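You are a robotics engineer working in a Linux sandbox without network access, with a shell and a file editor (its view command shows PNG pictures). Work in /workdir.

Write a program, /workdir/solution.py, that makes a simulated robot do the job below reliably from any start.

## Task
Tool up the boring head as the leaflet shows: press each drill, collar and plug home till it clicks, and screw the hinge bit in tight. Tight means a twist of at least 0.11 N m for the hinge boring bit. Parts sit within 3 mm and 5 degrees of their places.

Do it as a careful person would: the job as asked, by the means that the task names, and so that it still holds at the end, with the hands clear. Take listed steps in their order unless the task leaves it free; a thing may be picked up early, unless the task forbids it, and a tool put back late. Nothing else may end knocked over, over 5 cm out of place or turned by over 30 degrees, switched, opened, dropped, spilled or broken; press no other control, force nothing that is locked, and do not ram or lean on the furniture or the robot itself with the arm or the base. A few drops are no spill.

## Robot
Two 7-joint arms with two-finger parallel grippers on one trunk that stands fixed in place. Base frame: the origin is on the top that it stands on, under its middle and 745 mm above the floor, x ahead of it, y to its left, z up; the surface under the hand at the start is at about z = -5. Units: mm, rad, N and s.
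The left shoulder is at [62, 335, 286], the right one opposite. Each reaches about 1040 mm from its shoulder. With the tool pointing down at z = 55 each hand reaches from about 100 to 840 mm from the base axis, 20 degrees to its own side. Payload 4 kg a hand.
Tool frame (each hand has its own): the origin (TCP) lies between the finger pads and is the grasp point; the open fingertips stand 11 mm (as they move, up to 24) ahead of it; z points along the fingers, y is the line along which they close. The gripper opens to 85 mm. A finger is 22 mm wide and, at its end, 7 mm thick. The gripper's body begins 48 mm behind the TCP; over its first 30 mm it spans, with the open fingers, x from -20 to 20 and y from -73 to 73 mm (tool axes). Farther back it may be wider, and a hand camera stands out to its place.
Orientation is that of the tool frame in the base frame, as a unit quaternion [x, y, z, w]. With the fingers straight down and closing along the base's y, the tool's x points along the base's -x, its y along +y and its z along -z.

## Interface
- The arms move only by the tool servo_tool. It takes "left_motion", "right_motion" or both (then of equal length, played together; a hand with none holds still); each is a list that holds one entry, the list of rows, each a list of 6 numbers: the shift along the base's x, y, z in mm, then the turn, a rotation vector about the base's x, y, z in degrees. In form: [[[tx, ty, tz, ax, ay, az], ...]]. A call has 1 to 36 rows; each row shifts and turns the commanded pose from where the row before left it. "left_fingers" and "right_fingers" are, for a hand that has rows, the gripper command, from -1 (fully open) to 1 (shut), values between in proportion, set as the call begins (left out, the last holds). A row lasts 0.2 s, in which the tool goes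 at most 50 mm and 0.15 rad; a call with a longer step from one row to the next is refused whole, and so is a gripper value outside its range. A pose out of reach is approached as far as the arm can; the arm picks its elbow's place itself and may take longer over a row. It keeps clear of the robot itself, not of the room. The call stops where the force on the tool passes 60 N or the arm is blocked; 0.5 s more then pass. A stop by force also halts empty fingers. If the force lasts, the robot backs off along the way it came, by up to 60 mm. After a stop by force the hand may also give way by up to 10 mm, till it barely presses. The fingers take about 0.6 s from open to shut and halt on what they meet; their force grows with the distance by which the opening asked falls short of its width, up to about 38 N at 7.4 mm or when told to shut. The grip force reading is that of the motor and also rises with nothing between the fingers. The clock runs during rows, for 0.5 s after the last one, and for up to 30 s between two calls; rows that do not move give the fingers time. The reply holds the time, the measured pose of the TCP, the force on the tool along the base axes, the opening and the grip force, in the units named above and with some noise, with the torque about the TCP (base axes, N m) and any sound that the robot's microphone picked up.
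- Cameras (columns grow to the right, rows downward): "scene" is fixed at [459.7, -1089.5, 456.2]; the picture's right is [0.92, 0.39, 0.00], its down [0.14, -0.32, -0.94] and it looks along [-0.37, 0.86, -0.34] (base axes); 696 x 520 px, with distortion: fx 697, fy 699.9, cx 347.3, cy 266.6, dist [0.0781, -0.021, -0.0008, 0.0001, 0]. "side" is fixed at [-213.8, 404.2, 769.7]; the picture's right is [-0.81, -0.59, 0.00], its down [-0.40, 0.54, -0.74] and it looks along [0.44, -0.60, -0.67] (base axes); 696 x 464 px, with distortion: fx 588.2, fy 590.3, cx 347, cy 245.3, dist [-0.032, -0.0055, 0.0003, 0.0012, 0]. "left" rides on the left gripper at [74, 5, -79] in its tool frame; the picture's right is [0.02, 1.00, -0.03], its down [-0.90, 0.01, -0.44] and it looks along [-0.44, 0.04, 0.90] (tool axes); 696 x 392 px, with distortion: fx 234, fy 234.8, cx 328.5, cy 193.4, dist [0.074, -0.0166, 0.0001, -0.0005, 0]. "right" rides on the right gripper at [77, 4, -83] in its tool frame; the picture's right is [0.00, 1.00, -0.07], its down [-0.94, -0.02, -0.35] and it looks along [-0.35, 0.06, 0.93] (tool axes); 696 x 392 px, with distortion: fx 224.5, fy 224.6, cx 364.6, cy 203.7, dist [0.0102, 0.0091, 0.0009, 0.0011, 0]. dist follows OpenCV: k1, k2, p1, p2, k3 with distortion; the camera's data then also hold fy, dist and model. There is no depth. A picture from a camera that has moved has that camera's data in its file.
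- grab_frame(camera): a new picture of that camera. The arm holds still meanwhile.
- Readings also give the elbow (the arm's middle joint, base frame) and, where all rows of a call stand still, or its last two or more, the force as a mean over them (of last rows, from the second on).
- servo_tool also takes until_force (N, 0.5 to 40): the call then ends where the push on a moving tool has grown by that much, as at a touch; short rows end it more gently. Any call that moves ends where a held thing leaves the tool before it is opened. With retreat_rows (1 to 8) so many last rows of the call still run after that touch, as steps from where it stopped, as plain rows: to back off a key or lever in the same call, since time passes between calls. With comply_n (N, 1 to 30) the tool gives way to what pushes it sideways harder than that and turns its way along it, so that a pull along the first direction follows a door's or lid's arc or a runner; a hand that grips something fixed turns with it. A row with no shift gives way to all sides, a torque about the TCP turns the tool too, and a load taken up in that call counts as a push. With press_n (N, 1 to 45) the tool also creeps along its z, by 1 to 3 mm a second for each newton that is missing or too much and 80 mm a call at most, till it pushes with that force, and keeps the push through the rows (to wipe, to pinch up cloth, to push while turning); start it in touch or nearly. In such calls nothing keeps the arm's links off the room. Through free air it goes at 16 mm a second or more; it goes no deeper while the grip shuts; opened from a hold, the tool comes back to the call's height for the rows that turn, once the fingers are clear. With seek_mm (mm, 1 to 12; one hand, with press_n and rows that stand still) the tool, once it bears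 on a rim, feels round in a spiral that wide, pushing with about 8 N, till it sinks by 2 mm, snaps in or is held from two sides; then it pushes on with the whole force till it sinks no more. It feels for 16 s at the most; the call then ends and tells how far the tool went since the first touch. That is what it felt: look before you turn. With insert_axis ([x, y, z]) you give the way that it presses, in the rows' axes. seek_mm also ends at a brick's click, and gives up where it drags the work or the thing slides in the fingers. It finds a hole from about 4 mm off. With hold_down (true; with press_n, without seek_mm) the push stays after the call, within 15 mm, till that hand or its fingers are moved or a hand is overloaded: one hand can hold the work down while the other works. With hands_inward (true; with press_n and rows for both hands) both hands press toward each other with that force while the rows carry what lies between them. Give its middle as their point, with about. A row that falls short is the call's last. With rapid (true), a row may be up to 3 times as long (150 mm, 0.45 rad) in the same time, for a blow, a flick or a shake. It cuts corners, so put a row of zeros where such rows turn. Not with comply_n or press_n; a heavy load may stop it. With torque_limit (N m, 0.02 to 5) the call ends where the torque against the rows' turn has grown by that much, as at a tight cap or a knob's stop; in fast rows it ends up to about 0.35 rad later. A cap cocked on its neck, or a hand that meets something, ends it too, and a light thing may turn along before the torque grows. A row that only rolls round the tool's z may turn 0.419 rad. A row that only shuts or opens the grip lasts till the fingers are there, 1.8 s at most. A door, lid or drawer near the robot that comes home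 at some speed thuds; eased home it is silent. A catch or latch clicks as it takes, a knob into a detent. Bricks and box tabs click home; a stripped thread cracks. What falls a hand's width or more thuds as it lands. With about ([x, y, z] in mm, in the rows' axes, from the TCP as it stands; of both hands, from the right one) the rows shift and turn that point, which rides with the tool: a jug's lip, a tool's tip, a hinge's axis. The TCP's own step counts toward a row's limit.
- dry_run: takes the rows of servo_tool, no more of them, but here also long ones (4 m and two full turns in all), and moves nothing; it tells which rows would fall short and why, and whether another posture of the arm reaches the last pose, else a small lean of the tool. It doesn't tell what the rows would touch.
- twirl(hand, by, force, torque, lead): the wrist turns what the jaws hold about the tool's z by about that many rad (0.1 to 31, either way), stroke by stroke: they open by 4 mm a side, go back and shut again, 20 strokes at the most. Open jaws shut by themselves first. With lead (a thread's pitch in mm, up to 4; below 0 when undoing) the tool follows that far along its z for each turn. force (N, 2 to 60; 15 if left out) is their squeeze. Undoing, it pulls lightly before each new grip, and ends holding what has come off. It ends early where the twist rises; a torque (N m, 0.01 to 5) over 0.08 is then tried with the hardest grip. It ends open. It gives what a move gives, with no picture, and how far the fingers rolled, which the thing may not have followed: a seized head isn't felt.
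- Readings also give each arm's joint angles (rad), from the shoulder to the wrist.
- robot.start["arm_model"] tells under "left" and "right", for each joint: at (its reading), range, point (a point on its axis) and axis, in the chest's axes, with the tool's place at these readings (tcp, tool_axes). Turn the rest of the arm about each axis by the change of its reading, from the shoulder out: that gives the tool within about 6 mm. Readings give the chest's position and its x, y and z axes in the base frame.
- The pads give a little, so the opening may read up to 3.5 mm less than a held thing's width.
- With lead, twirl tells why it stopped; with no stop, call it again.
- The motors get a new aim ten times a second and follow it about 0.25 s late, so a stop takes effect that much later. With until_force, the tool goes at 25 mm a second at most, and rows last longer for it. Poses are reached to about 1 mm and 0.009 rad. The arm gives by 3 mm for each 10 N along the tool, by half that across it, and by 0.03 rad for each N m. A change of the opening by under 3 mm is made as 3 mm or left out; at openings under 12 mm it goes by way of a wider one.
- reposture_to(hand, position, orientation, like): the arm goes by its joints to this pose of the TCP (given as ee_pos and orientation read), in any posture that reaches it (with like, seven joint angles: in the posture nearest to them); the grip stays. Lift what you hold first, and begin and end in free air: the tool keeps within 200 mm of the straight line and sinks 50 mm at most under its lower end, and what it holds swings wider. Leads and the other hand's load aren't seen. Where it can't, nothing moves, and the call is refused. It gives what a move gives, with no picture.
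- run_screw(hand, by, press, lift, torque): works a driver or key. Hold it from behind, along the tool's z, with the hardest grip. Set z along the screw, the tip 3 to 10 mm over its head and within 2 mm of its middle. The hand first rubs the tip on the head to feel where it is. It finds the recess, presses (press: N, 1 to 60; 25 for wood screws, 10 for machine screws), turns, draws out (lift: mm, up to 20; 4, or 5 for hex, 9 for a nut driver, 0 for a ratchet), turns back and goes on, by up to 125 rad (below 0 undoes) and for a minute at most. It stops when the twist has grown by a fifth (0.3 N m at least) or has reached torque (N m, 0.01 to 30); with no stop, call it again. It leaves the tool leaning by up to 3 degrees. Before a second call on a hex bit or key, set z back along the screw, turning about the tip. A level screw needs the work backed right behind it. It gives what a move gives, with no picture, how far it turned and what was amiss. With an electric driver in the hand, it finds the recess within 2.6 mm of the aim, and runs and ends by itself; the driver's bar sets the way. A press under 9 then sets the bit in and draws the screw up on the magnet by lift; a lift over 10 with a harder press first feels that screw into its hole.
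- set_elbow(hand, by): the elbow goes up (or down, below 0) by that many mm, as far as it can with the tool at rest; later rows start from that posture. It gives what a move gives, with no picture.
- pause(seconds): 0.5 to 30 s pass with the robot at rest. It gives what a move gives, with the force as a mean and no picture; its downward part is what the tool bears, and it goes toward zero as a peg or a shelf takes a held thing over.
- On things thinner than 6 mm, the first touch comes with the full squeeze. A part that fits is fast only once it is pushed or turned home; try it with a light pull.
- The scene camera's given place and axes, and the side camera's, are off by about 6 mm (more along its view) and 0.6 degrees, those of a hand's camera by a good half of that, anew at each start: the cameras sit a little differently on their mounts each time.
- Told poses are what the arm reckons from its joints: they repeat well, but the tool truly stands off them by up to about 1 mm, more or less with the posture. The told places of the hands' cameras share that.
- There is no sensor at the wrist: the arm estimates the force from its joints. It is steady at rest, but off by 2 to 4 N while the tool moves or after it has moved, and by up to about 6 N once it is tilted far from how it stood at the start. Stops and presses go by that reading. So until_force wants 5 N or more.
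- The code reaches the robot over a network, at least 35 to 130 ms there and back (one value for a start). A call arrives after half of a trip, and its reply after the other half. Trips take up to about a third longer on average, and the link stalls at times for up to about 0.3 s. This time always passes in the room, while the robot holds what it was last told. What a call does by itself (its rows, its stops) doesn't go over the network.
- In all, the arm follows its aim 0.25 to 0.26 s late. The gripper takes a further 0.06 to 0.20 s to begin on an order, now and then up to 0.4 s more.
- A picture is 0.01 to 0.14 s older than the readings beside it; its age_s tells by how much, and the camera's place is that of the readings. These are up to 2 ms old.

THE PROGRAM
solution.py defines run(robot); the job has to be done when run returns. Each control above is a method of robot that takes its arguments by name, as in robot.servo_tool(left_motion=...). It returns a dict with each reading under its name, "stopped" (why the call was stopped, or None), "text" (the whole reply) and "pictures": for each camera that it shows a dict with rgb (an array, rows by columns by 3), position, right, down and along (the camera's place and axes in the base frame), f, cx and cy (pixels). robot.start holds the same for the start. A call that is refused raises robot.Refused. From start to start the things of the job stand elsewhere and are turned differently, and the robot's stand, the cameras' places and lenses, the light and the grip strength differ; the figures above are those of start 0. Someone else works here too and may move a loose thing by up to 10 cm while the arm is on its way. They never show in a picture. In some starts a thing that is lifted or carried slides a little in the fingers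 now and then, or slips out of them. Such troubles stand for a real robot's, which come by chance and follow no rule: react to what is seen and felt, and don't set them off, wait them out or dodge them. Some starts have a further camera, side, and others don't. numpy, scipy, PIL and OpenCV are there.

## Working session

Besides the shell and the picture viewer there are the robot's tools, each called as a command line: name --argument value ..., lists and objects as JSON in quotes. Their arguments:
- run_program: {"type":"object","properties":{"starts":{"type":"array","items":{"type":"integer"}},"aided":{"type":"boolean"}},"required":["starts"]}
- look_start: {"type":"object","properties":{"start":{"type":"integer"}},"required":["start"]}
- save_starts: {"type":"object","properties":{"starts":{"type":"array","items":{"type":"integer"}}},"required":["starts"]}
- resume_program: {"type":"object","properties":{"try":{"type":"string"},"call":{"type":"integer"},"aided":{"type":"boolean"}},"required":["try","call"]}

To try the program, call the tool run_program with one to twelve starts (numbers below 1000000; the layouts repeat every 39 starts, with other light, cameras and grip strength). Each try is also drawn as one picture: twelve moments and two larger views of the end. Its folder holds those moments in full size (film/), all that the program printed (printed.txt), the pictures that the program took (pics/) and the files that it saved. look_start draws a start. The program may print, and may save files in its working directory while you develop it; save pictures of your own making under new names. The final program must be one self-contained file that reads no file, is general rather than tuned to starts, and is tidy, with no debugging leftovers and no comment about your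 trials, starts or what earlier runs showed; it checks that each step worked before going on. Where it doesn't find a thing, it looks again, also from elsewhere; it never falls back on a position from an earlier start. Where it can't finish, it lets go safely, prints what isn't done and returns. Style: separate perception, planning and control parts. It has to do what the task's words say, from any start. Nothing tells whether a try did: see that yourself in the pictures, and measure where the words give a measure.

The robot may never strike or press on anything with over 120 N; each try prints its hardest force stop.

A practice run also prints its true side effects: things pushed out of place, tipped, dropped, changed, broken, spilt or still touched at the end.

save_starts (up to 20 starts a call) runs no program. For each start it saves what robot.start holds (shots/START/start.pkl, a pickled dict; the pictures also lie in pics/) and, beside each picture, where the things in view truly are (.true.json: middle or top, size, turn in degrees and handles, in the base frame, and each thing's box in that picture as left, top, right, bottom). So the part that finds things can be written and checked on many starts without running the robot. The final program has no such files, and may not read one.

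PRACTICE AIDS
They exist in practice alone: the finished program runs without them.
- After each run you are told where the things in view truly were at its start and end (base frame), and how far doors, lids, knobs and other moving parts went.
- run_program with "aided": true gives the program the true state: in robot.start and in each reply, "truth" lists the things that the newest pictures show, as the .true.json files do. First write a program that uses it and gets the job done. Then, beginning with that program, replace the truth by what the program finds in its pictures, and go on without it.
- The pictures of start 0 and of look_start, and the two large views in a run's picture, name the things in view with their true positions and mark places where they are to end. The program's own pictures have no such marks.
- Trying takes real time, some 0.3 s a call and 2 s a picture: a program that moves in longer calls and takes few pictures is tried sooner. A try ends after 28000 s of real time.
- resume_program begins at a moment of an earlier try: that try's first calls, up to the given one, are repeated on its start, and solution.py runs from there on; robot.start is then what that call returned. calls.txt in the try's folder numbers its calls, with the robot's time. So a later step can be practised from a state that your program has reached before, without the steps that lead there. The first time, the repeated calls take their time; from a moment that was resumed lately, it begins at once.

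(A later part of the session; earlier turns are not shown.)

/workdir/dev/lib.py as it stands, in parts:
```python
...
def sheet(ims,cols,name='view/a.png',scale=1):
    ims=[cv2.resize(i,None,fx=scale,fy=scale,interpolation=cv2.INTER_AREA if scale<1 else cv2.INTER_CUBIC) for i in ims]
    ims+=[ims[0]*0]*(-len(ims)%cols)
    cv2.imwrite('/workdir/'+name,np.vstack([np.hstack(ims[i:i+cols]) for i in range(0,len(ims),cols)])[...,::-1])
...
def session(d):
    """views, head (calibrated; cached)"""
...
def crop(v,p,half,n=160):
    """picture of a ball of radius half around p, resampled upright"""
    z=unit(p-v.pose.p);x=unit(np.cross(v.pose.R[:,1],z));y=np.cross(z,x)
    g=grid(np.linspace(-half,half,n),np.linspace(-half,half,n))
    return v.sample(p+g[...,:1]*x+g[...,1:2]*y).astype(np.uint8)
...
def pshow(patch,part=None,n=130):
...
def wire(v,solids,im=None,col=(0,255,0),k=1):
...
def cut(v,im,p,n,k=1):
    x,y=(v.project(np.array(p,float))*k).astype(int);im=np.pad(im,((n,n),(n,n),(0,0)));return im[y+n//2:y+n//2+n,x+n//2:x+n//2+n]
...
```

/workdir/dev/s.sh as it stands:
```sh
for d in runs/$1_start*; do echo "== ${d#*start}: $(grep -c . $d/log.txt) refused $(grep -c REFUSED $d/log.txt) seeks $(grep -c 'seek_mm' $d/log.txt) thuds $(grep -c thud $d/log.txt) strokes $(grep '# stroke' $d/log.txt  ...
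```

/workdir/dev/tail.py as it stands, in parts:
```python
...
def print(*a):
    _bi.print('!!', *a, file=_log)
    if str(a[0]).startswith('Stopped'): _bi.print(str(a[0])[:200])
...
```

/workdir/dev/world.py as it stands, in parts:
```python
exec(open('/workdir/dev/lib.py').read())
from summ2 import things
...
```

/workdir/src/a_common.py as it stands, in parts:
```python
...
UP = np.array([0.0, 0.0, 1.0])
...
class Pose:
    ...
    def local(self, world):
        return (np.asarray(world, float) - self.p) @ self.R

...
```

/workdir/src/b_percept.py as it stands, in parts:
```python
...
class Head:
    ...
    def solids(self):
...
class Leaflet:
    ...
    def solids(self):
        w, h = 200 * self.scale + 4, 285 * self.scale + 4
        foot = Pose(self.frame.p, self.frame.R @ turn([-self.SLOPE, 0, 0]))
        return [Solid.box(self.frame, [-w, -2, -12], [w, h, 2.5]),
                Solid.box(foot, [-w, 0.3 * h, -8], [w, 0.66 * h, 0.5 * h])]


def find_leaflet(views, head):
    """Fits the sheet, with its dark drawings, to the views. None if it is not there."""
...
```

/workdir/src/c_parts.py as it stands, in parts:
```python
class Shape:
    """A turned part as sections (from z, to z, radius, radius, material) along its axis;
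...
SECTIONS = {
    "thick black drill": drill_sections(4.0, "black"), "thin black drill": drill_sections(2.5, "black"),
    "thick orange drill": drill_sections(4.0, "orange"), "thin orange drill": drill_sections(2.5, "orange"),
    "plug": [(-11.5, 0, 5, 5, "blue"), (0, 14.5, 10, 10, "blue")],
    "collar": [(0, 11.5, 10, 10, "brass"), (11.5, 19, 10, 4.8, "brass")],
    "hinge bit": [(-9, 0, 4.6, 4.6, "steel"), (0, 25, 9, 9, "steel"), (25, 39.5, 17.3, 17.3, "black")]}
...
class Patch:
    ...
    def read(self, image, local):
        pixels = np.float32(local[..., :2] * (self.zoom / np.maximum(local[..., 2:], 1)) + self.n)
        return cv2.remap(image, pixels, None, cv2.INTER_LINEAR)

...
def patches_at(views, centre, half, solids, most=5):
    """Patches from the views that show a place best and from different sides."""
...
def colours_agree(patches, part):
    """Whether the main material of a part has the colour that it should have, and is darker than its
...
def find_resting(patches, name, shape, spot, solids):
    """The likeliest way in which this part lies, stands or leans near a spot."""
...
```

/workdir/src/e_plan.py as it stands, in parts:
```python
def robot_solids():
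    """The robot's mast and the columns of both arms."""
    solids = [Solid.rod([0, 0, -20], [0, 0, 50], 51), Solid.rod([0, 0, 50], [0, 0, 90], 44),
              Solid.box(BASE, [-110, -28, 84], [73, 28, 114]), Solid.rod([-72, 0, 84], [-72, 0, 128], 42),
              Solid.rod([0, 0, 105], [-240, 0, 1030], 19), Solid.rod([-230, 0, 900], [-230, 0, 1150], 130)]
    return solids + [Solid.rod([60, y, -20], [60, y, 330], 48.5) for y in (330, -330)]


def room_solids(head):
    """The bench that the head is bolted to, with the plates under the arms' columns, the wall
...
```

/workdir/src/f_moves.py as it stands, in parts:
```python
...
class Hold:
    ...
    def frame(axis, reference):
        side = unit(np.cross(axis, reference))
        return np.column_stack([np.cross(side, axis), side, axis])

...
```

run_program --starts '[152844,270019,300,307,313,329]' --aided true

```text
start 152844: the program ran to its end; ended at 1211 s after 627 calls; force stops 0; side effects: none; picture: runs/038_start152844/film.png
truly, at the start (base frame, mm): thin black drill middle [459.0, -470.0, 43.0], turned -60.0 degrees; thin orange drill middle [104.0, 136.0, 43.0], turned -60.0 degrees; thin black drill middle [486.0, -516.0, 43.0], turned -60.0 degrees; thin orange drill middle [184.0, 122.0, 43.0], turned -60.0 degrees; thin black drill middle [157.0, 45.0, 43.0], turned -60.0 degrees; thick black drill middle [157.0, 167.0, 43.0], turned -60.0 degrees; thick orange drill middle [486.0, -393.0, 43.0], turned -60.0 degrees; countersink collar middle [499.0, -441.0, 32.0], turned 100.0 degrees; countersink collar middle [457.0, -416.0, 32.0], turned 104.0 degrees; blanking plug middle [127.0, 2.0, 7.0], turned 128.0 degrees; blanking plug middle [605.0, -407.0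, 7.0], turned 10.0 degrees; hinge boring bit middle [217.0, 233.0, 10.0], turned -32.0 degrees; boring head leaflet middle [502.0, 59.0, 137.0], turned -47.0 degrees
truly, at the end (base frame, mm): thin black drill middle [306.0, -157.0, 107.0], turned -64.0 degrees; thin orange drill middle [321.0, -184.0, 107.0], turned -75.0 degrees; thin black drill middle [337.0, -210.0, 107.0], turned -44.0 degrees; thin orange drill middle [290.0, -130.0, 107.0], turned -31.0 degrees; thin black drill middle [274.0, -104.0, 107.0], turned -75.0 degrees; thick black drill middle [243.0, -50.0, 107.0], turned -59.0 degrees; thick orange drill middle [352.0, -237.0, 107.0], turned -30.0 degrees; countersink collar middle [352.0, -237.0, 117.0], turned 100.0 degrees; countersink collar middle [243.0, -50.0, 117.0], turned 118.0 degrees; blanking plug middle [259.0, -77.0, 88.0], turned -30.0 degrees; blanking plug middle [368.0, -263.0, 88.0], turned -89.0 degrees; hinge boring bit middle [393.0, -307.0, 101.0], turned 137.0 degrees

start 270019: the program ran to its end; ended at 1392 s after 775 calls; force stops 0; side effects: none; picture: runs/038_start270019/film.png
truly, at the start (base frame, mm): thin black drill middle [275.0, -615.0, 44.0], turned -88.0 degrees; thin orange drill middle [249.0, 34.0, 44.0], turned -88.0 degrees; thin black drill middle [272.0, -562.0, 44.0], turned -88.0 degrees; thin orange drill middle [307.0, 143.0, 44.0], turned -88.0 degrees; thin black drill middle [245.0, 141.0, 44.0], turned -88.0 degrees; thick black drill middle [333.0, -506.0, 44.0], turned -88.0 degrees; thick orange drill middle [309.0, 90.0, 44.0], turned -88.0 degrees; countersink collar middle [282.0, -511.0, 32.0], turned -58.0 degrees; countersink collar middle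 [328.0, -587.0, 32.0], turned 167.0 degrees; blanking plug middle [203.0, -210.0, 11.0], turned -162.0 degrees; blanking plug middle [215.0, -573.0, 7.0], turned 11.0 degrees; hinge boring bit middle [373.0, -94.0, 10.0], turned 60.0 degrees; boring head leaflet middle [590.0, -92.0, 140.0], turned -80.0 degrees
truly, at the end (base frame, mm): thin black drill middle [287.0, -275.0, 108.0], turned -73.0 degrees; thin orange drill middle [284.0, -182.0, 108.0], turned -103.0 degrees; thin black drill middle [285.0, -213.0, 108.0], turned -72.0 degrees; thin orange drill middle [286.0, -244.0, 108.0], turned -88.0 degrees; thin black drill middle [283.0, -151.0, 108.0], turned -88.0 degrees; thick black drill middle [280.0, -89.0, 108.0], turned -87.0 degrees; thick orange drill middle [289.0, -306.0, 108.0], turned -88.0 degrees; countersink collar middle [280.0, -89.0, 118.0], turned -19.0 degrees; countersink collar middle [289.0, -306.0, 118.0], turned 167.0 degrees; blanking plug middle [281.0, -120.0, 89.0], turned -25.0 degrees; blanking plug middle [290.0, -337.0, 89.0], turned 42.0 degrees; hinge boring bit middle [292.0, -388.0, 102.0], turned 51.0 degrees

start 300: the program ran to its end; ended at 1594 s after 806 calls; force stops 0; side effects: none; picture: runs/038_start300/film.png
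truly, at the start (base frame, mm): thin black drill middle [399.0, -376.0, 39.0], turned -54.0 degrees; thin orange drill middle [417.0, -299.0, 39.0], turned -54.0 degrees; thin black drill middle [68.0, 187.0, 39.0], turned -54.0 degrees; thin orange drill middle [39.0, 229.0, 39.0], turned -54.0 degrees; thin black drill middle [50.0, 111.0, 39.0], turned -54.0 degrees; thick black drill middle [-10.0, 194.0, 39.0], turned -54.0 degrees; thick orange drill middle [428.0, -417.0, 39.0], turned -54.0 degrees; countersink collar middle [433.0, -363.0, 28.0], turned 132.0 degrees; countersink collar middle [466.0, -384.0, 28.0], turned -50.0 degrees; blanking plug middle [206.0, 74.0, 5.0], turned -112.0 degrees; blanking plug middle [263.0, -296.0, 4.0], turned 130.0 degrees; hinge boring bit middle [-64.0, 173.0, 7.0], turned -156.0 degrees; boring head leaflet middle [504.0, 2.0, 123.0], turned -47.0 degrees
truly, at the end (base frame, mm): thin black drill middle [251.0, -127.0, 101.0], turned -84.0 degrees; thin orange drill middle [234.0, -103.0, 101.0], turned -39.0 degrees; thin black drill middle [216.0, -79.0, 101.0], turned -84.0 degrees; thin orange drill middle [199.0, -55.0, 101.0], turned -129.0 degrees; thin black drill middle [182.0, -30.0, 101.0], turned -69.0 degrees; thick black drill middle [147.0, 18.0, 101.0], turned -84.0 degrees; thick orange drill middle [269.0, -152.0, 101.0], turned -40.0 degrees; countersink collar middle [147.0, 18.0, 111.0], turned 146.0 degrees; countersink collar middle [269.0, -152.0, 111.0], turned -50.0 degrees; blanking plug middle [164.0, -6.0, 83.0], turned -145.0 degrees; blanking plug middle [286.0, -176.0, 83.0], turned 119.0 degrees; hinge boring bit middle [314.0, -215.0, 96.0], turned 93.0 degrees

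start 307: the program ran to its end; ended at 1153 s after 661 calls; force stops 0; side effects: none; picture: runs/038_start307/film.png
truly, at the start (base frame, mm): thin black drill middle [457.0, -412.0, 37.0], turned -52.0 degrees; thin orange drill middle [20.0, 137.0, 37.0], turned -52.0 degrees; thin black drill middle [100.0, 134.0, 37.0], turned -52.0 degrees; thin orange drill middle [472.0, -334.0, 37.0], turned -52.0 degrees; thin black drill middle [68.0, 175.0, 37.0], turned -52.0 degrees; thick black drill middle [85.0, 56.0, 37.0], turned -52.0 degrees; thick orange drill middle [489.0, -453.0, 37.0], turned -52.0 degrees; countersink collar middle [513.0, -381.0, 26.0], turned -58.0 degrees; countersink collar middle [515.0, -427.0, 26.0], turned -65.0 degrees; blanking plug middle [228.0, 16.0, 2.0], turned 39.0 degrees; blanking plug middle [331.0, -366.0, 2.0], turned -143.0 degrees; hinge boring bit middle [266.0, 81.0, 5.0], turned 65.0 degrees; boring head leaflet middle [594.0, -31.0, 130.0], turned -60.0 degrees
truly, at the end (base frame, mm): thin black drill middle [260.0, -124.0, 100.0], turned -37.0 degrees; thin orange drill middle [242.0, -101.0, 100.0], turned -37.0 degrees; thin black drill middle [223.0, -77.0, 100.0], turned -52.0 degrees; thin orange drill middle [279.0, -148.0, 100.0], turned -36.0 degrees; thin black drill middle [298.0, -172.0, 100.0], turned 67.0 degrees; thick black drill middle [185.0, -30.0, 100.0], turned -52.0 degrees; thick orange drill middle [317.0, -195.0, 100.0], turned 8.0 degrees; countersink collar middle [185.0, -30.0, 109.0], turned -29.0 degrees; countersink collar middle [317.0, -195.0, 109.0], turned -65.0 degrees; blanking plug middle [204.0, -53.0, 81.0], turned 143.0 degrees;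 blanking plug middle [336.0, -219.0, 81.0], turned 68.0 degrees; hinge boring bit middle [366.0, -258.0, 94.0], turned 180.0 degrees

start 313: the program ran to its end; ended at 1423 s after 761 calls; force stops 0; side effects: none; picture: runs/038_start313/film.png
truly, at the start (base frame, mm): thin black drill middle [97.0, 128.0, 40.0], turned -83.0 degrees; thin orange drill middle [190.0, -618.0, 40.0], turned -83.0 degrees; thin black drill middle [156.0, 136.0, 40.0], turned -83.0 degrees; thin orange drill middle [184.0, -567.0, 40.0], turned -83.0 degrees; thin black drill middle [162.0, 85.0, 40.0], turned -83.0 degrees; thick black drill middle [110.0, 27.0, 40.0], turned -83.0 degrees; thick orange drill middle [236.0, -509.0, 40.0], turned -83.0 degrees; countersink collar middle [233.0, -578.0, 29.0], turned 115.0 degrees; countersink collar middle [233.0, -620.0, 29.0], turned -84.0 degrees; blanking plug middle [164.0, -65.0, 15.0], turned -179.0 degrees; blanking plug middle [238.0, -207.0, 6.0], turned 99.0 degrees; hinge boring bit middle [102.0, 193.0, 9.0], turned 128.0 degrees; boring head leaflet middle [414.0, -101.0, 124.0], turned -79.0 degrees
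truly, at the end (base frame, mm): thin black drill middle [165.0, -220.0, 101.0], turned 52.0 degrees; thin orange drill middle [169.0, -249.0, 101.0], turned -8.0 degrees; thin black drill middle [173.0, -278.0, 101.0], turned 22.0 degrees; thin orange drill middle [162.0, -190.0, 101.0], turned 82.0 degrees; thin black drill middle [158.0, -161.0, 101.0], turned -68.0 degrees; thick black drill middle [151.0, -102.0, 101.0], turned -158.0 degrees; thick orange drill middle [176.0, -308.0, 101.0], turned -23.0 degrees; countersink collar middle [151.0, -102.0, 111.0], turned 146.0 degrees; countersink collar middle [176.0, -308.0, 111.0], turned -84.0 degrees; blanking plug middle [154.0, -132.0, 83.0], turned 22.0 degrees; blanking plug middle [180.0, -337.0, 83.0], turned 84.0 degrees; hinge boring bit middle [186.0, -385.0, 96.0], turned 65.0 degrees

start 329: the program ran to its end; ended at 1187 s after 589 calls; force stops 0; side effects: none; picture: runs/038_start329/film.png
truly, at the start (base frame, mm): thin black drill middle [480.0, -359.0, 41.0], turned -54.0 degrees; thin orange drill middle [53.0, 134.0, 41.0], turned -54.0 degrees; thin black drill middle [131.0, 128.0, 41.0], turned -54.0 degrees; thin orange drill middle [101.0, 169.0, 41.0], turned -54.0 degrees; thin black drill middle [492.0, -477.0, 41.0], turned -54.0 degrees; thick black drill middle [113.0, 51.0, 41.0], turned -54.0 degrees; thick orange drill middle [462.0, -435.0, 41.0], turned -54.0 degrees; countersink collar middle [503.0, -427.0, 29.0], turned 143.0 degrees; countersink collar middle [451.0, -400.0, 29.0], turned -137.0 degrees; blanking plug middle [173.0, 27.0, 6.0], turned -139.0 degrees; blanking plug middle [592.0, -414.0, 6.0], turned 128.0 degrees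; hinge boring bit middle [33.0, 228.0, 9.0], turned -130.0 degrees; boring head leaflet middle [536.0, -48.0, 122.0], turned -35.0 degrees
truly, at the end (base frame, mm): thin black drill middle [399.0, -67.0, 4.0], turned 41.0 degrees; thin orange drill middle [262.0, -114.0, 103.0], turned -54.0 degrees; thin black drill middle [244.0, -90.0, 103.0], turned -54.0 degrees; thin orange drill middle [297.0, -163.0, 103.0], turned 6.0 degrees; thin black drill middle [279.0, -139.0, 103.0], turned -24.0 degrees; thick black drill middle [210.0, -41.0, 103.0], turned -54.0 degrees; thick orange drill middle [462.0, -435.0, 41.0], turned -54.0 degrees; countersink collar middle [503.0, -427.0, 29.0], turned 143.0 degrees; countersink collar middle [451.0, -400.0, 29.0], turned -137.0 degrees; blanking plug middle [173.0, 27.0, 6.0], turned -139.0 degrees; blanking plug middle [592.0, -414.0, 6.0], turned 128.0 degrees; hinge boring bit middle [33.0, 228.0, 9.0], turned -130.0 degrees
Stopped: the thin black drill was not found. Not done: thin black drill at socket 7, thick orange drill at socket 8, plug at socket 2, plug at socket 9, collar at socket 1, collar at socket 8, hinge b
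```

```bash
cd /workdir && sh dev/s.sh 038 110 10; grep -n -E '^(#|!!)|thud' runs/038_start329/log.txt | sed -n '/MOVE thin black/,$p' | tail -60 | cut -c1-170
```

```text
== 152844: 762 refused 0 seeks 6 thuds 0 strokes 0.05 0.56 25.2 touch 6.77 
2 the plug is not where it was
== 270019: 940 refused 2 seeks 2 thuds 0 strokes 1.85 0.69 20.7 touch 5.63 
3 the plug is not where it was
1 the plug could not be gripped
== 300: 980 refused 0 seeks 4 thuds 1 strokes 1.65 0.45 26.8 touch 6.40 
4 the plug is not where it was
3 no way was found to bring the plug to its seat
== 307: 837 refused 0 seeks 2 thuds 0 strokes 2.55 0.91 18.3 touch 4.42 
1 the right arm stopped on its way: stopped (right hand): the held thing left the tool; the commanded pose is
1 the thin black drill slipped in the fingers
4 the thin black drill did not go into its place
1 the plug is not where it was
1 the plug could not be gripped
== 313: 904 refused 4 seeks 1 thuds 1 strokes 0.9 1.34 20.3 touch 5.48 
1 the plug is not where it was
1 the right arm stopped on its way: stopped (right hand): the held thing left the tool; the commanded pose is
1 the plug is not where it was
== 329: 672 refused 0 seeks 0 thuds 0 strokes  
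1 the right arm stopped on its way: stopped (right hand): the held thing left the tool; the commanded pose is
1 Stopped: the thin black drill was not found. Not done: thin black drill at socket 7, thick orange drill at 
151:# MOVE thin black drill right seat firm [ 0.  0. -1.] 2.4
155:# again thin black drill 0.39 [ 0.29 -0.18  0.  ] 0.0
158:# again thin black drill 0.39 [ 0.42 -0.43  0.  ] 0.0
174:# PUT True [ 0.47 -0.11  0.96]
179:# in place thin black drill 0.24 True 0.5
180:# MOVE thin orange drill right seat firm [ 0.  0. -1.] 2.8
185:# again thin orange drill 0.44 [0.21 0.54 0.  ] 0.0
188:# again thin orange drill 0.4 [ 0.75 -0.06  0.  ] 0.0
203:# PUT True [0.57 0.76 2.66]
208:# in place thin orange drill 0.22 True 0.9
209:# MOVE thin black drill right seat firm [ 0.  0. -1.] 2.5
213:# again thin black drill 0.35 [ 0.24 -0.56  0.  ] 0.0
216:# again thin black drill 0.35 [ 0.42 -0.65  0.  ] 0.0
223:!! the right arm stopped on its way: stopped (right hand): the held thing left the tool; the commanded pose is now the measured one
233:# candidate thin black drill 0.36 [ 424.24 -270.01   29.74] [-0.03  0.39  0.92]
234:# candidate thin black drill 0.25 [ 400.2  -239.38    8.57] [ 0.37 -0.93  0.  ]
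235:# candidate thin black drill 0.21 [ 264.75 -114.04   96.3 ] [0. 0. 1.]
236:# candidate thin black drill 0.18 [255.06 -39.02  11.6 ] [-0.64  0.73  0.25]
257:# missing ['thin black drill']
269:# candidate thin black drill 0.22 [245.22 -17.62   4.01] [ 0.69 -0.72 -0.07]
281:# missing ['thin black drill']
307:# candidate thin black drill 0.17 [173.75 130.14  31.69] [ 0.15 -0.06  0.99]
322:# missing ['thin black drill']
337:# candidate thin black drill 0.2 [397.84 -66.13   2.97] [-0.67  0.74  0.  ]
351:# missing ['thin black drill']
425:# candidate thin black drill 0.27 [-17.3  -29.32 131.54] [-1.   -0.01 -0.07]
426:# candidate thin black drill 0.22 [101.34 168.68  57.57] [0. 0. 1.]
437:# missing ['thin black drill']
438:# MOVE thin black drill right seat firm [ 0.  0. -1.] 3.8
446:# again thin black drill 0.43 [0.87 0.83 0.  ] 0.0
449:# again thin black drill 0.42 [0.89 0.72 0.  ] 0.0
462:# PUT True [0.16 1.04 0.36]
467:# in place thin black drill 0.16 True 1.5
471:# in place thin black drill 0.23 True 0.4
472:# MOVE thin orange drill right seat firm [ 0.  0. -1.] 3.0
477:# again thin orange drill 0.45 [ 0.24 -0.14  0.  ] 0.0
480:# again thin orange drill 0.45 [ 0.35 -0.42  0.  ] 0.0
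496:# PUT True [ 0.86 -0.29  0.86]
501:# in place thin orange drill 0.22 True 1.0
528:# candidate thin black drill 0.26 [108.6  202.16  57.72] [0.11 0.01 0.99]
529:# candidate thin black drill 0.16 [397.03 -66.28   2.97] [-0.69  0.73  0.  ]
530:# candidate thin black drill 0.45 [ 595.06 -419.33   42.91] [0.02 0.13 0.99]
531:# candidate thin black drill 0.34 [ 10.28 -55.41   9.1 ] [-0.98  0.13  0.12]
532:# candidate thin black drill 0.17 [ 18.59  37.36 105.3 ] [-0.89 -0.28 -0.35]
533:# candidate thin black drill 0.19 [ 279.06 -136.79   96.3 ] [0. 0. 1.]
534:# candidate thin black drill 0.19 [ 323.9  -269.25    8.57] [-0.52  0.85  0.  ]
535:# candidate thin black drill 0.26 [108.11 202.96  56.63] [0.11 0.08 0.99]
575:# missing ['thin black drill']
650:# candidate thin black drill 0.18 [-45.29 -30.65   2.97] [ 0.77 -0.64  0.  ]
664:# missing ['thin black drill']
665:!! Stopped: the thin black drill was not found. Not done: thin black drill at socket 7, thick orange drill at socket 8, plug at socket 2, plug at socket 9, collar at 
672:# END
```

View /workdir/runs/038_start329/film.png

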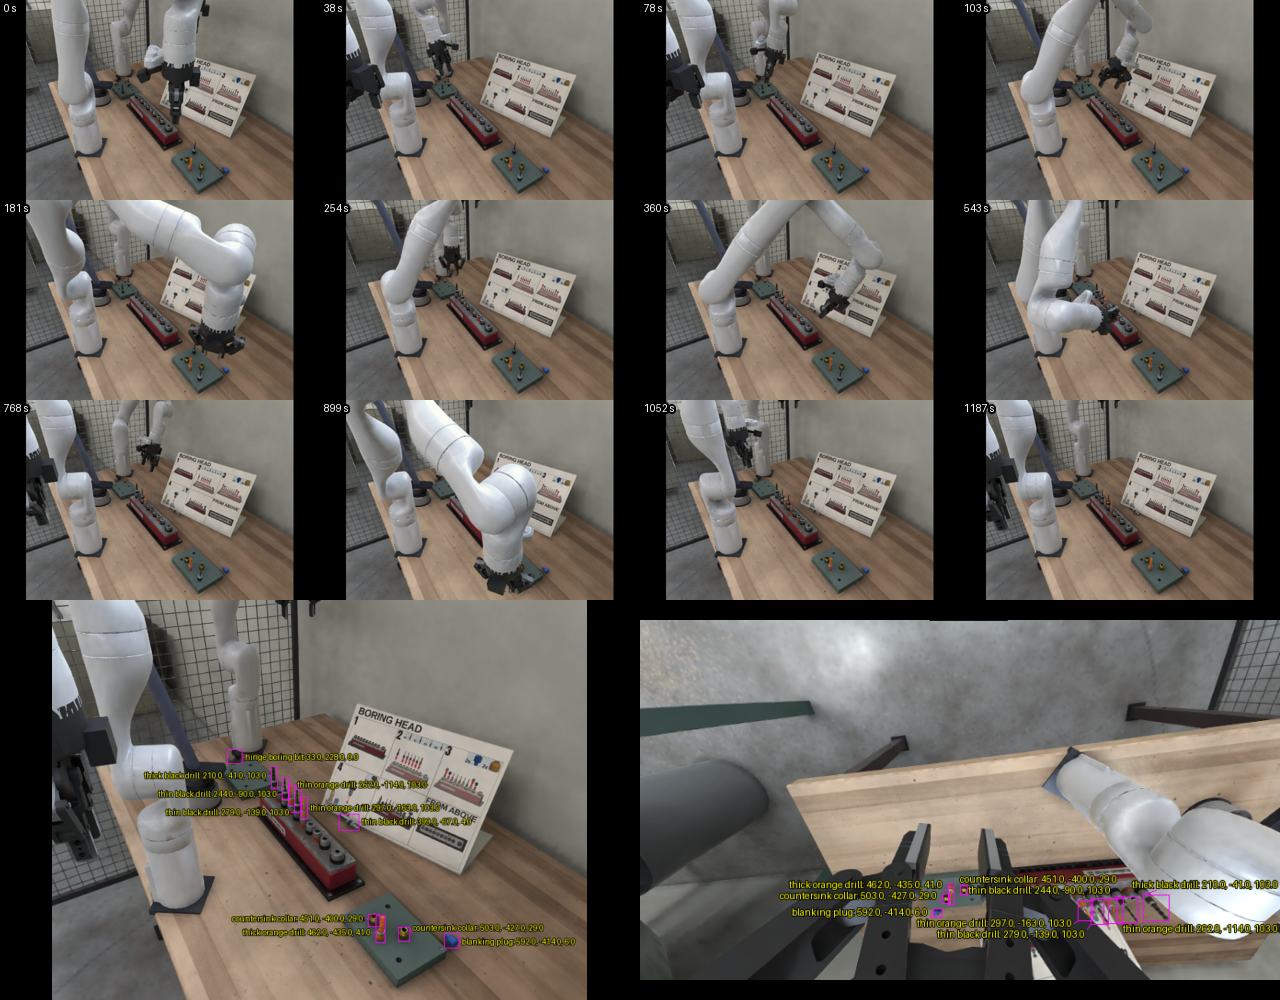

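```bash
cd /workdir && cat dev/lib.py; sed -n 322,352p runs/038_start329/log.txt | cut -c1-120; ls runs/038_start329/pics | head -3; grep -n "class Leaflet" -A45 src/b_percept.py
```

```text
import pickle,re,time,sys,glob,json,os
sys.path.insert(0,'/workdir/dev')
from cam import load
exec(''.join(open(f).read() for f in sorted(glob.glob('/workdir/src/*.py'))))
np.set_printoptions(suppress=True,precision=2,linewidth=200)
def dbg(*a): pass
def load_views(d):
    M={'left':Camera(),'right':Camera()}
    fs=[f[:-4] for f in sorted(glob.glob(d+'/pics/*.png'),key=lambda f:int(os.path.basename(f).split('_')[0])) if not os.path.basename(f).startswith('000_')]
    vs=[]
    for f,l in zip(fs,open(d+'/views.jsonl')):
        m=json.loads(l);assert f.endswith(m['hand'])
        v=View(load(f),M[m['hand']],Pose(np.array(m['p']),Rotation.from_quat(m['q']).as_matrix()),m['open']);v.meta=m;v.hand=m['hand'];v.file=f;vs.append(v)
    return vs,M
def sheet(ims,cols,name='view/a.png',scale=1):
    ims=[cv2.resize(i,None,fx=scale,fy=scale,interpolation=cv2.INTER_AREA if scale<1 else cv2.INTER_CUBIC) for i in ims]
    ims+=[ims[0]*0]*(-len(ims)%cols)
    cv2.imwrite('/workdir/'+name,np.vstack([np.hstack(ims[i:i+cols]) for i in range(0,len(ims),cols)])[...,::-1])
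def truths(vs):
    seen={}
    for v in vs:
        for t in v.meta['truth'] or []:
            if not any(t['name']==u['name'] and norm(np.subtract(t['centre'],u['centre']))<8 for u in seen.values()): seen[len(seen)]=t
    return list(seen.values())
def session(d):
    """views, head (calibrated; cached)"""
    vs,M=load_views(d)
    f=d+'/cal.pkl'
    if not os.path.exists(f):
        H=next(h for h in (find_head(v,-5.) for v in vs) if h)
        H,e=calibrate(vs[:25],H); pickle.dump((H.vector(),{h:M[h].mount for h in M}),open(f,'wb'))
    x,m=pickle.load(open(f,'rb'))
    for h in M: M[h].mount=m[h]
    balance_colours(vs[:25],Head.from_vector(x))
    return vs,Head.from_vector(x)
def crop(v,p,half,n=160):
    """picture of a ball of radius half around p, resampled upright"""
    z=unit(p-v.pose.p);x=unit(np.cross(v.pose.R[:,1],z));y=np.cross(z,x)
    g=grid(np.linspace(-half,half,n),np.linspace(-half,half,n))
    return v.sample(p+g[...,:1]*x+g[...,1:2]*y).astype(np.uint8)
NAMES={'blanking plug':'plug','countersink collar':'collar','hinge boring bit':'hinge bit'}
def pshow(patch,part=None,n=130):
    inv=np.linalg.inv(np.float32([[1 / 3, 1.2, -0.9], [1 / 3, 0, 1.8], [1 / 3, -1.2, -0.9]]))
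    im=np.exp(patch.tones@inv)-10; im=np.clip(im*min(3,110/np.median(im)),0,255)*(0.6+0.4*patch.clear[...,None])
    k=n/len(im);im=cv2.resize(im.astype(np.uint8),(n,n))
    if part:
        o,ax,an=patch.frames(part.shape,part.vector()[None]);L=(o+part.shape.points@ax)[0];w=part.shape.weights[int(round(an[0]/part.shape.ANGLES[1]))]
        px=(L[:,:2]*patch.zoom/L[:,2:]+patch.n+0.5)*k-0.5
        for (x,y),ww in zip(px,w):
            if ww>0 and 0<=x<n-1 and 0<=y<n-1: im[int(round(y)),int(round(x))]=(255,255,0) if ww>1 else (255,0,255)
    return im
def wire(v,solids,im=None,col=(0,255,0),k=1):
    im=cv2.resize(np.clip(v.rgb*min(2.5,100/np.median(v.rgb)),0,255).astype(np.uint8),None,fx=k,fy=k) if im is None else im
    for s in solids:
        h=s.half;t=np.linspace(-1,1,40);L=[]
        if s.round:
            L=[np.stack([h[0]*np.cos(t*np.pi),h[0]*np.sin(t*np.pi),0*t+z*h[2]],1) for z in(-1,1)]
            d=unit(np.cross(s.pose.local(v.pose.p),UP));L+=[q*d*h[0]+t[:,None]*UP*h[2] for q in(-1,1)]
        else: L=[np.roll(np.stack([t,0*t+a,0*t+b],1),r,1)*h for r in range(3) for a in(-1,1) for b in(-1,1)]
        for l in L:
            w=s.pose.world(l);ok=v.sees(w,[s]) | v.sees(w+unit(v.pose.p-w),[s])
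            for x,y in (v.project(w)[ok]+0.5)*k-0.5: im[int(round(y)),int(round(x))]=col
    return im
def cut(v,im,p,n,k=1):
    x,y=(v.project(np.array(p,float))*k).astype(int);im=np.pad(im,((n,n),(n,n),(0,0)));return im[y+n//2:y+n//2+n,x+n//2:x+n//2+n]
def topview(solids,c,half=110,n=260,z0=-10):
    g=grid(np.linspace(-half,half,n),np.linspace(half,-half,n))+[c[0],c[1],0];o=np.array([c[0],c[1],20000.]);d=np.full((n,n),np.inf)
    for s in solids:
        if s.pose.p[2]<420: d=np.minimum(d,s.entry(o,g-o))
    z=np.nan_to_num(20000*(1-d),neginf=-20)
    return cv2.applyColorMap(np.uint8(np.clip(np.sqrt(np.maximum(z-z0+3,0))*17,0,255)),cv2.COLORMAP_TURBO)[...,::-1].copy()
# missing ['thin black drill']
269 514s/503 repos r  -> [171.0, 111.2, 199.7] F [-3.3, -0.7, 1.4] T 0.13 o 0.0 {'dq': 0.02, 'q': [1.5, 0.59, 0.35, 1.45
270 517s/505 repos r  -> [376.6, -141.9, 200.4] F [0.2, 1.7, -0.9] T -0.08 o 0.0 {'dq': 0.06, 'q': [1.1, 0.51, 0.88, 1.7
271 518s/506 repos r  -> [376.5, -142.2, 87.4] F [-1.2, -1.3, -0.8] T -0.09 o 0.0 {'dq': 0.04, 'q': [1.02, 0.7, 0.78, 1.
272 519s/507 servo r motion=[0,0,0,0,0,0,1] -> [376.3, -142.1, 87.8] F [-1.2, -1.4, -0.9] T -0.09 o 0.0 
273 LOOK right view 62
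274 526s/511 repos r  -> [358.1, -115.2, 88.3] F [-1.6, -1.2, 0.9] T -0.05 o 0.0 {'dq': 0.06, 'q': [0.92, 0.61, 0.38, 1.
275 526s/512 servo r motion=[0,0,0,0,0,0,1] -> [358.1, -115.4, 88.2] F [-1.5, -1.3, 0.9] T -0.06 o 0.0 
276 LOOK right view 63
277 534s/517 repos r  -> [309.7, -283.3, 193.4] F [-0.9, -0.7, -0.4] T -0.07 o 0.0 {'dq': 0.01, 'q': [0.31, 0.33, 0.62, 
278 540s/522 repos r  -> [283.0, -331.9, 329.7] F [0.2, 1.0, -0.6] T -0.14 o 0.0 {'dq': 0.08, 'q': [-0.23, 0.06, 0.95, 2
279 542s/524 repos r  -> [318.6, -360.4, 180.2] F [2.1, 0.8, -0.5] T 0.11 o 0.0 {'dq': 0.02, 'q': [-0.54, 0.51, 0.65, 2.
280 545s/526 repos r  -> [282.9, -332.0, 60.0] F [-0.2, -1.3, -2.2] T 0.05 o 0.0 {'dq': 0.02, 'q': [-0.86, 0.95, 0.34, 2
281 546s/526 servo r motion=[0,0,0,0,0,0,1] -> [283.1, -332.2, 60.1] F [-0.2, -1.2, -2.2] T 0.04 o 0.0 
282 LOOK right view 64
# candidate thin black drill 0.2 [397.84 -66.13   2.97] [-0.67  0.74  0.  ]
283 574s/571 repos r  -> [323.9, -242.0, 158.3] F [1.4, -0.1, -2.9] T -0.01 o 0.0 {'dq': 0.02, 'q': [-0.41, 0.63, -0.19,
284 578s/574 repos r  -> [389.6, -102.7, 330.5] F [0.4, -1.0, 0.3] T -0.11 o 0.0 {'dq': 0.03, 'q': [0.03, 0.3, -0.72, 1.
285 581s/577 repos r  -> [390.2, -102.8, 83.1] F [-1.0, -2.3, 0.4] T -0.06 o 0.0 {'dq': 0.01, 'q': [0.23, 0.61, -0.47, 1
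286 582s/578 servo r motion=[0,0,0,0,0,0,1] -> [390.3, -102.8, 83.5] F [-1.0, -2.2, 0.3] T -0.05 o 0.0 
287 LOOK right view 65
288 588s/583 repos r  -> [378.0, -60.2, 89.3] F [2.0, 0.5, 1.3] T 0.02 o 0.0 {'dq': 0.01, 'q': [0.23, 0.61, -0.45, 1.94,
289 589s/583 servo r motion=[0,0,0,0,0,0,1] -> [377.9, -60.2, 89.2] F [2.1, 0.6, 1.4] T 0.04 o 0.0 
290 LOOK right view 66
291 591s/586 repos r  -> [377.7, -60.0, 200.4] F [0.1, 0.0, -1.6] T -0.14 o 0.0 {'dq': 0.01, 'q': [0.16, 0.41, -0.53, 1.
292 594s/588 repos r  -> [370.6, -37.8, 142.9] F [0.1, 0.8, 0.1] T -0.11 o 0.0 {'dq': 0.01, 'q': [0.2, 0.49, -0.26, 2.0,
293 596s/590 repos r  -> [420.3, -117.5, 71.0] F [2.1, 0.2, 0.1] T 0.02 o 0.0 {'dq': 0.03, 'q': [0.2, 0.56, -0.03, 2.22,
294 597s/591 servo r motion=[0,0,0,0,0,0,1] -> [420.4, -117.4, 71.0] F [2.0, 0.2, 0.1] T 0.01 o 0.0 
295 LOOK right view 67
# missing ['thin black drill']
296 601s/595 repos r  -> [518.5, -321.0, 108.6] F [1.3, 0.8, -0.9] T -0.03 o 0.0 {'dq': 0.01, 'q': [-0.01, 0.55, 0.21, 1
000_left.json
000_left.png
000_right.json
263:class Leaflet:
264-    """The leaflet on its easel. Its frame lies mid-way along the lower edge, with x to the reader's
265-    right and y up the sheet; the sheet measures 400 by 285 times `scale`."""
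266-    frame: Pose
267-    scale: float
268-
269-    SLOPE = np.radians(60)
270-    DRAWINGS = ((-183, -73, 178, 206, 1.0), (-54, 54, 149, 175, 0.5), (73, 182, 154, 180, 0.5),
271-                (-54, 54, 44, 73, 1.0), (70, 186, 46, 75, 0.9), (-140, -119, 68, 88, 0.8),
272-                (-190, -10, 260, 280, 0.5), (68, 186, 115, 129, 0.45))
273-
274-    @staticmethod
275-    def at(x, bench_z):
276-        axes = turn(UP * x[2]) @ turn([Leaflet.SLOPE, 0, 0])
277-        return Leaflet(Pose(np.array([x[0], x[1], bench_z + 6]), axes), float(x[3]))
278-
279-    def solids(self):
280-        w, h = 200 * self.scale + 4, 285 * self.scale + 4
281-        foot = Pose(self.frame.p, self.frame.R @ turn([-self.SLOPE, 0, 0]))
282-        return [Solid.box(self.frame, [-w, -2, -12], [w, h, 2.5]),
283-                Solid.box(foot, [-w, 0.3 * h, -8], [w, 0.66 * h, 0.5 * h])]
284-
285-
286-def find_leaflet(views, head):
287-    """Fits the sheet, with its dark drawings, to the views. None if it is not there."""
288-    pattern = np.full((405, 520), 0.45, np.float32)
289-    pattern[60:345, 60:460] = 1
290-    for left, right, low, high, dark in Leaflet.DRAWINGS:
291-        pattern[60 + low:60 + high, 260 + left:260 + right] = 1 - dark
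292-    shades, masks = [], []
293-    for view in views:
294-        pixels = grid(np.arange(0, view.size[0], 4), np.arange(0, view.size[1], 4))[..., :2]
295-        mask = view.sees(view.pose.p + 200 * view.rays(pixels)).astype(np.float32)
296-        masks.append(cv2.erode(cv2.resize(mask, tuple(view.size)), np.ones((13, 13))))
297-        shades.append(np.log(view.rgb.min(axis=-1).astype(np.float32) + 25))
298-
299-    def scorer(blur, step):
300-        spots = grid(np.arange(-230, 231, step), np.arange(-30, 280, step)).reshape(-1, 3)
301-        expected = cv2.GaussianBlur(pattern, (0, 0), blur)[60 + spots[:, 1].astype(int), 260 + spots[:, 0].astype(int)]
302-        images = [np.dstack([cv2.GaussianBlur(s * m, (0, 0), blur * 0.6)
303-                             / (cv2.GaussianBlur(m, (0, 0), blur * 0.6) + 1e-4), m]) for s, m in zip(shades, masks)]
304-
305-        def score(xs):
306-            points = np.array([Leaflet.at(x, head.bench_z).frame.world(spots * x[3]) for x in xs])
307-            total = weights = 0
308-            for view, image in zip(views, images):
```

```bash
cd /workdir && export OMP_NUM_THREADS=1 && cat > dev/t.py <<'E'
exec(open('/workdir/dev/lib.py').read())
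d='runs/038_start329'
vs,H=session(d)
L=find_leaflet(vs[:3],H) or find_leaflet(vs[1:4],H)
print(L.frame.p,L.scale, np.degrees(np.arctan2(L.frame.R[1,0],L.frame.R[0,0])))
t=[t for t in vs[66].meta['truth'] if 'drill' in t['name'] and t['centre'][2]<10 or 'leaf' in t['name']];print(t)
p=np.array([399,-67,4.])
print('in leaflet frame',L.frame.local(p))
sol=robot_solids()+H.solids()+room_solids(H)+L.solids()
sh=Shape(SECTIONS['thin black drill'],H.scale)
ps=patches_at(vs[65:68],p+11*UP,62,sol,6)
f=find_resting(ps,'thin black drill',sh,p-4*UP,sol);print(f.score,f.centre,f.axis,colours_agree(ps,f))
sheet([crop(v,p,70,300) for v in vs[65:68]]+[pshow(q,f,300) for q in ps]+[cv2.resize(cut(v,wire(v,L.solids(),k=2),p,400,2),(300,300)) for v in vs[65:68]],3)
E
python3 dev/t.py
```

```text
[ 483.24 -123.11    1.5 ] 0.9928944183063717 -35.503021701448404
[{'name': 'thin black drill', 'centre': [399.0, -67.0, 4.0], 'size': [15.0, 15.0, 76.0], 'yaw': 41.0, 'tilt': 90, 'foot_top_z': [-6.0, 13.0]}, {'name': 'boring head leaflet', 'centre': [539.0, -45.0, 122.0], 'size': [398.0, 183.0, 251.0], 'yaw': -36.0, 'tilt': 0, 'foot_top_z': [-4.0, 248.0]}]
in leaflet frame [-101.16    0.54    4.06]
0.191351797580719 [398.51 -65.66   2.97] [-0.66  0.75  0.  ] True
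```

View /workdir/view/a.png

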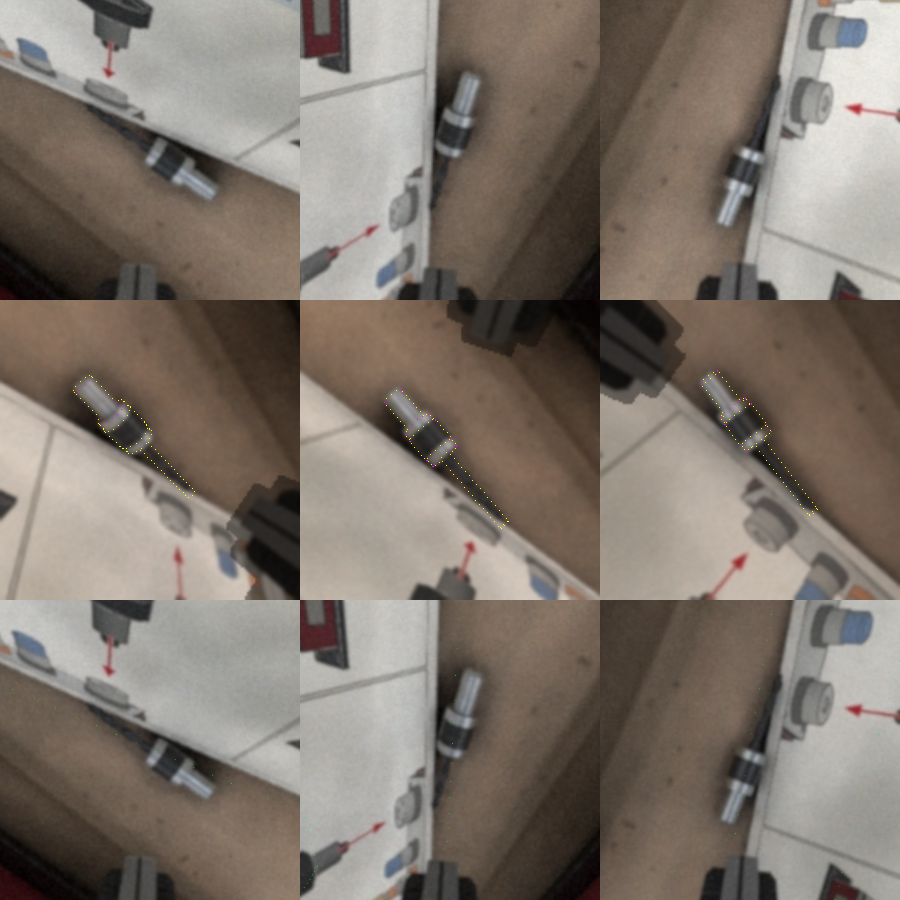

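```bash
cd /workdir && export OMP_NUM_THREADS=1 && sed -n 305,330p src/b_percept.py && cat src/a_common.py | sed -n 1,155p && for d in runs/*; do if [ -f $d/views.jsonl ] && head -3 $d/views.jsonl | grep -q leaflet && [ $(wc -l < $d/views.jsonl) -gt 25 ] && [ -d $d/pics ]; then echo -n "${d#runs/} "; fi; done; df -h . | tail -1
```

```text
        def score(xs):
            points = np.array([Leaflet.at(x, head.bench_z).frame.world(spots * x[3]) for x in xs])
            total = weights = 0
            for view, image in zip(views, images):
                value, weight = np.moveaxis(view.sample(points, image), -1, 0)
                share = weight.mean(axis=1)
                weight = weight / (weight.sum(axis=1, keepdims=True) + 1e-6)
                a, b = (v - (weight * v).sum(axis=1, keepdims=True) for v in (value, expected))
                spread = np.sqrt((weight * a * a).sum(axis=1) * (weight * b * b).sum(axis=1) + 1e-5)
                total, weights = total + share * (weight * a * b).sum(axis=1) / spread, weights + share
            return total / (weights + 0.1)
        return score

    xs = np.array([[*head.frame.world([u, v, 0])[:2], head.yaw + yaw, 1.07] for u in range(-240, 241, 20)
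                   for v in range(60, 300, 14) for yaw in np.radians(range(-28, 29, 7))])
    rng = np.random.default_rng(0)
    for blur, step, keep in ((12, 14, 40), (7, 9, 12), (4, 7, 6), (2, 6, 4)):
        score = scorer(blur, step)
        for _ in range(5):
            values = np.concatenate([score(part) for part in np.array_split(xs, len(xs) // 200 + 1)])
            best = xs[np.argsort(-values)[:keep]]
            tries = np.repeat(best, 120 // keep, axis=0)
            xs = np.vstack([best, tries + rng.normal(size=tries.shape) * blur * [0.6, 0.6, 0.004, 0.003]])
    return Leaflet.at(xs[0], head.bench_z) if values.max() > 0.5 else None


"""Tools up a boring head: drills, blanking plugs, countersink collars and a hinge bit.

Units are mm, rad, N and s; everything is in the robot's base frame unless said otherwise.
The file has four parts: perception, planning, control, and the job that ties them together.
"""
from contextlib import contextmanager
from dataclasses import dataclass, replace
from functools import lru_cache
from itertools import islice, product, takewhile

import cv2
import numpy as np
from scipy import ndimage
from scipy.optimize import least_squares
from scipy.spatial.transform import Rotation

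UP = np.array([0.0, 0.0, 1.0])


class Setback(Exception):
    """A step did not work out; the job may look again and retry."""


@contextmanager
def tolerated():
    """Reports a setback and goes on."""
    try:
        yield
    except Setback as setback:
        print(setback)


def unit(v):
    v = np.asarray(v, float)
    return v / np.maximum(np.linalg.norm(v, axis=-1, keepdims=True), 1e-12)


def norm(v):
    return np.linalg.norm(v, axis=-1)


def turn(rotvec):
    return Rotation.from_rotvec(rotvec).as_matrix()


def rotvec_of(matrix):
    return Rotation.from_matrix(matrix).as_rotvec()


def heading(angle):
    return np.array([np.cos(angle), np.sin(angle), 0.0])


def angle_between(a, b):
    return float(np.arccos(np.clip(unit(a) @ unit(b), -1.0, 1.0)))


def swing(a, b):
    """The shortest rotation that takes direction a to direction b."""
    return turn(unit(np.cross(a, b)) * angle_between(a, b))


def axes_about(z):
    """Some right-handed axes (as columns) whose third is z."""
    x = unit(np.cross([0.0, 1.0, 0.0] if abs(z[2]) > 0.7 else UP, z))
    return np.column_stack([x, np.cross(z, x), z])


@dataclass
class Pose:
    """A rigid frame: its origin p and its axes R (as columns)."""
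    p: np.ndarray
    R: np.ndarray

    def world(self, local):
        return np.asarray(local, float) @ self.R.T + self.p

    def local(self, world):
        return (np.asarray(world, float) - self.p) @ self.R

    def shifted(self, by):
        return Pose(self.p + by, self.R)

    def turned(self, rotation, about):
        return Pose(about + rotation @ (self.p - about), rotation @ self.R)


@dataclass
class Solid:
    """A box, or a cylinder about its own z, given by its middle's pose and its half sizes."""
    pose: Pose
    half: np.ndarray
    round: bool = False

    @staticmethod
    def box(frame, low, high):
        low, high = np.asarray(low, float), np.asarray(high, float)
        return Solid(Pose(frame.world((low + high) / 2), frame.R), (high - low) / 2)

    @staticmethod
    def rod(a, b, radius):
        a, b = np.asarray(a, float), np.asarray(b, float)
        half = np.array([radius, radius, norm(b - a) / 2])
        return Solid(Pose((a + b) / 2, axes_about(unit(b - a))), half, True)

    def entry(self, origin, rays):
        """At what multiple of each ray from the origin it enters the solid (inf if it misses)."""
        o, d = self.pose.local(origin), rays @ self.pose.R + 1e-12
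        ends = np.stack([(-self.half - o) / d, (self.half - o) / d])
        near, far = ends.min(axis=0).max(axis=-1), ends.max(axis=0).min(axis=-1)
        if self.round:
            a, b = (d[..., :2] ** 2).sum(-1), d[..., :2] @ o[:2]
            root = np.sqrt(np.maximum(b * b - a * (o[:2] @ o[:2] - self.half[0] ** 2), 0))
            near, far = np.maximum(near, (-b - root) / a), np.minimum(far, (root - b) / a)
        return np.where((near < far) & (near > 0), near, np.inf)


class Obstacles:
    """Solids, stacked for quick distance queries."""
    FAR = 30.0

    def __init__(self, solids):
        self.p = np.array([s.pose.p for s in solids])
        self.R = np.array([s.pose.R for s in solids])
        self.half = np.array([s.half for s in solids])
        self.round = np.array([s.round for s in solids])

    def _distance(self, points, which):
        """Signed distances of points (n by k by 3) from the n solids numbered in `which`."""
        local = np.abs((points - self.p[which, None]) @ self.R[which])
        is_round = self.round[which]
        local[is_round, :, 0] = np.hypot(local[is_round, :, 0], local[is_round, :, 1])
        local[is_round, :, 1] = 0
        out = local - self.half[which, None]
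        return norm(np.maximum(out, 0)) + np.minimum(out.max(axis=-1), 0)

    def distances(self, points):
        """Signed distances (solids by points)."""
        return self._distance(points[None], np.arange(len(self.p)))

    def clearance(self, p, R, groups):
        """The room around sphere groups that ride on each of the tool poses p, R."""
        room = np.full(len(p), self.FAR)
        for group in groups:
            middle = group[:, :3].mean(axis=0)
            bound = (norm(group[:, :3] - middle) + group[:, 3]).max()
            solid, pose = np.nonzero(self.distances(p + R @ middle) < bound + room)
            centres = p[pose, None] + group[:, :3] @ R[pose].transpose(0, 2, 1)
            np.minimum.at(room, pose, (self._distance(centres, solid) - group[:, 3]).min(axis=1))
        return room


BASE = Pose(np.zeros(3), np.eye(3))


010_start0 010_start1 010_start10 010_start18 010_start24 010_start28 010_start4 010_start5 011_start23 011_start27 011_start36 017_start11 017_start12 017_start13 017_start2 017_start3 017_start5 017_start6 017_start7 017_start8 017_start9 021_start14 021_start15 021_start16 021_start17 021_start18 021_start19 021_start20 021_start21 021_start22 021_start24 021_start6 022_start0 022_start23 022_start26 022_start27 022_start28 022_start29 022_start30 022_start4 023_start1 023_start10 023_start31 023_start32 023_start33 023_start34 024_start1 024_start35 024_start36 024_start37 025_start0 025_start23 025_start26 025_start38 025_start4 032_start0 032_start21 032_start3 032_start4 033_start29 033_start30 033_start31 036_start152844 036_start270019 036_start563902 038_start152844 038_start270019 038_start300 038_start307 038_start313 038_start329 /dev/vda        252G  7.8G   74G  10% /
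```

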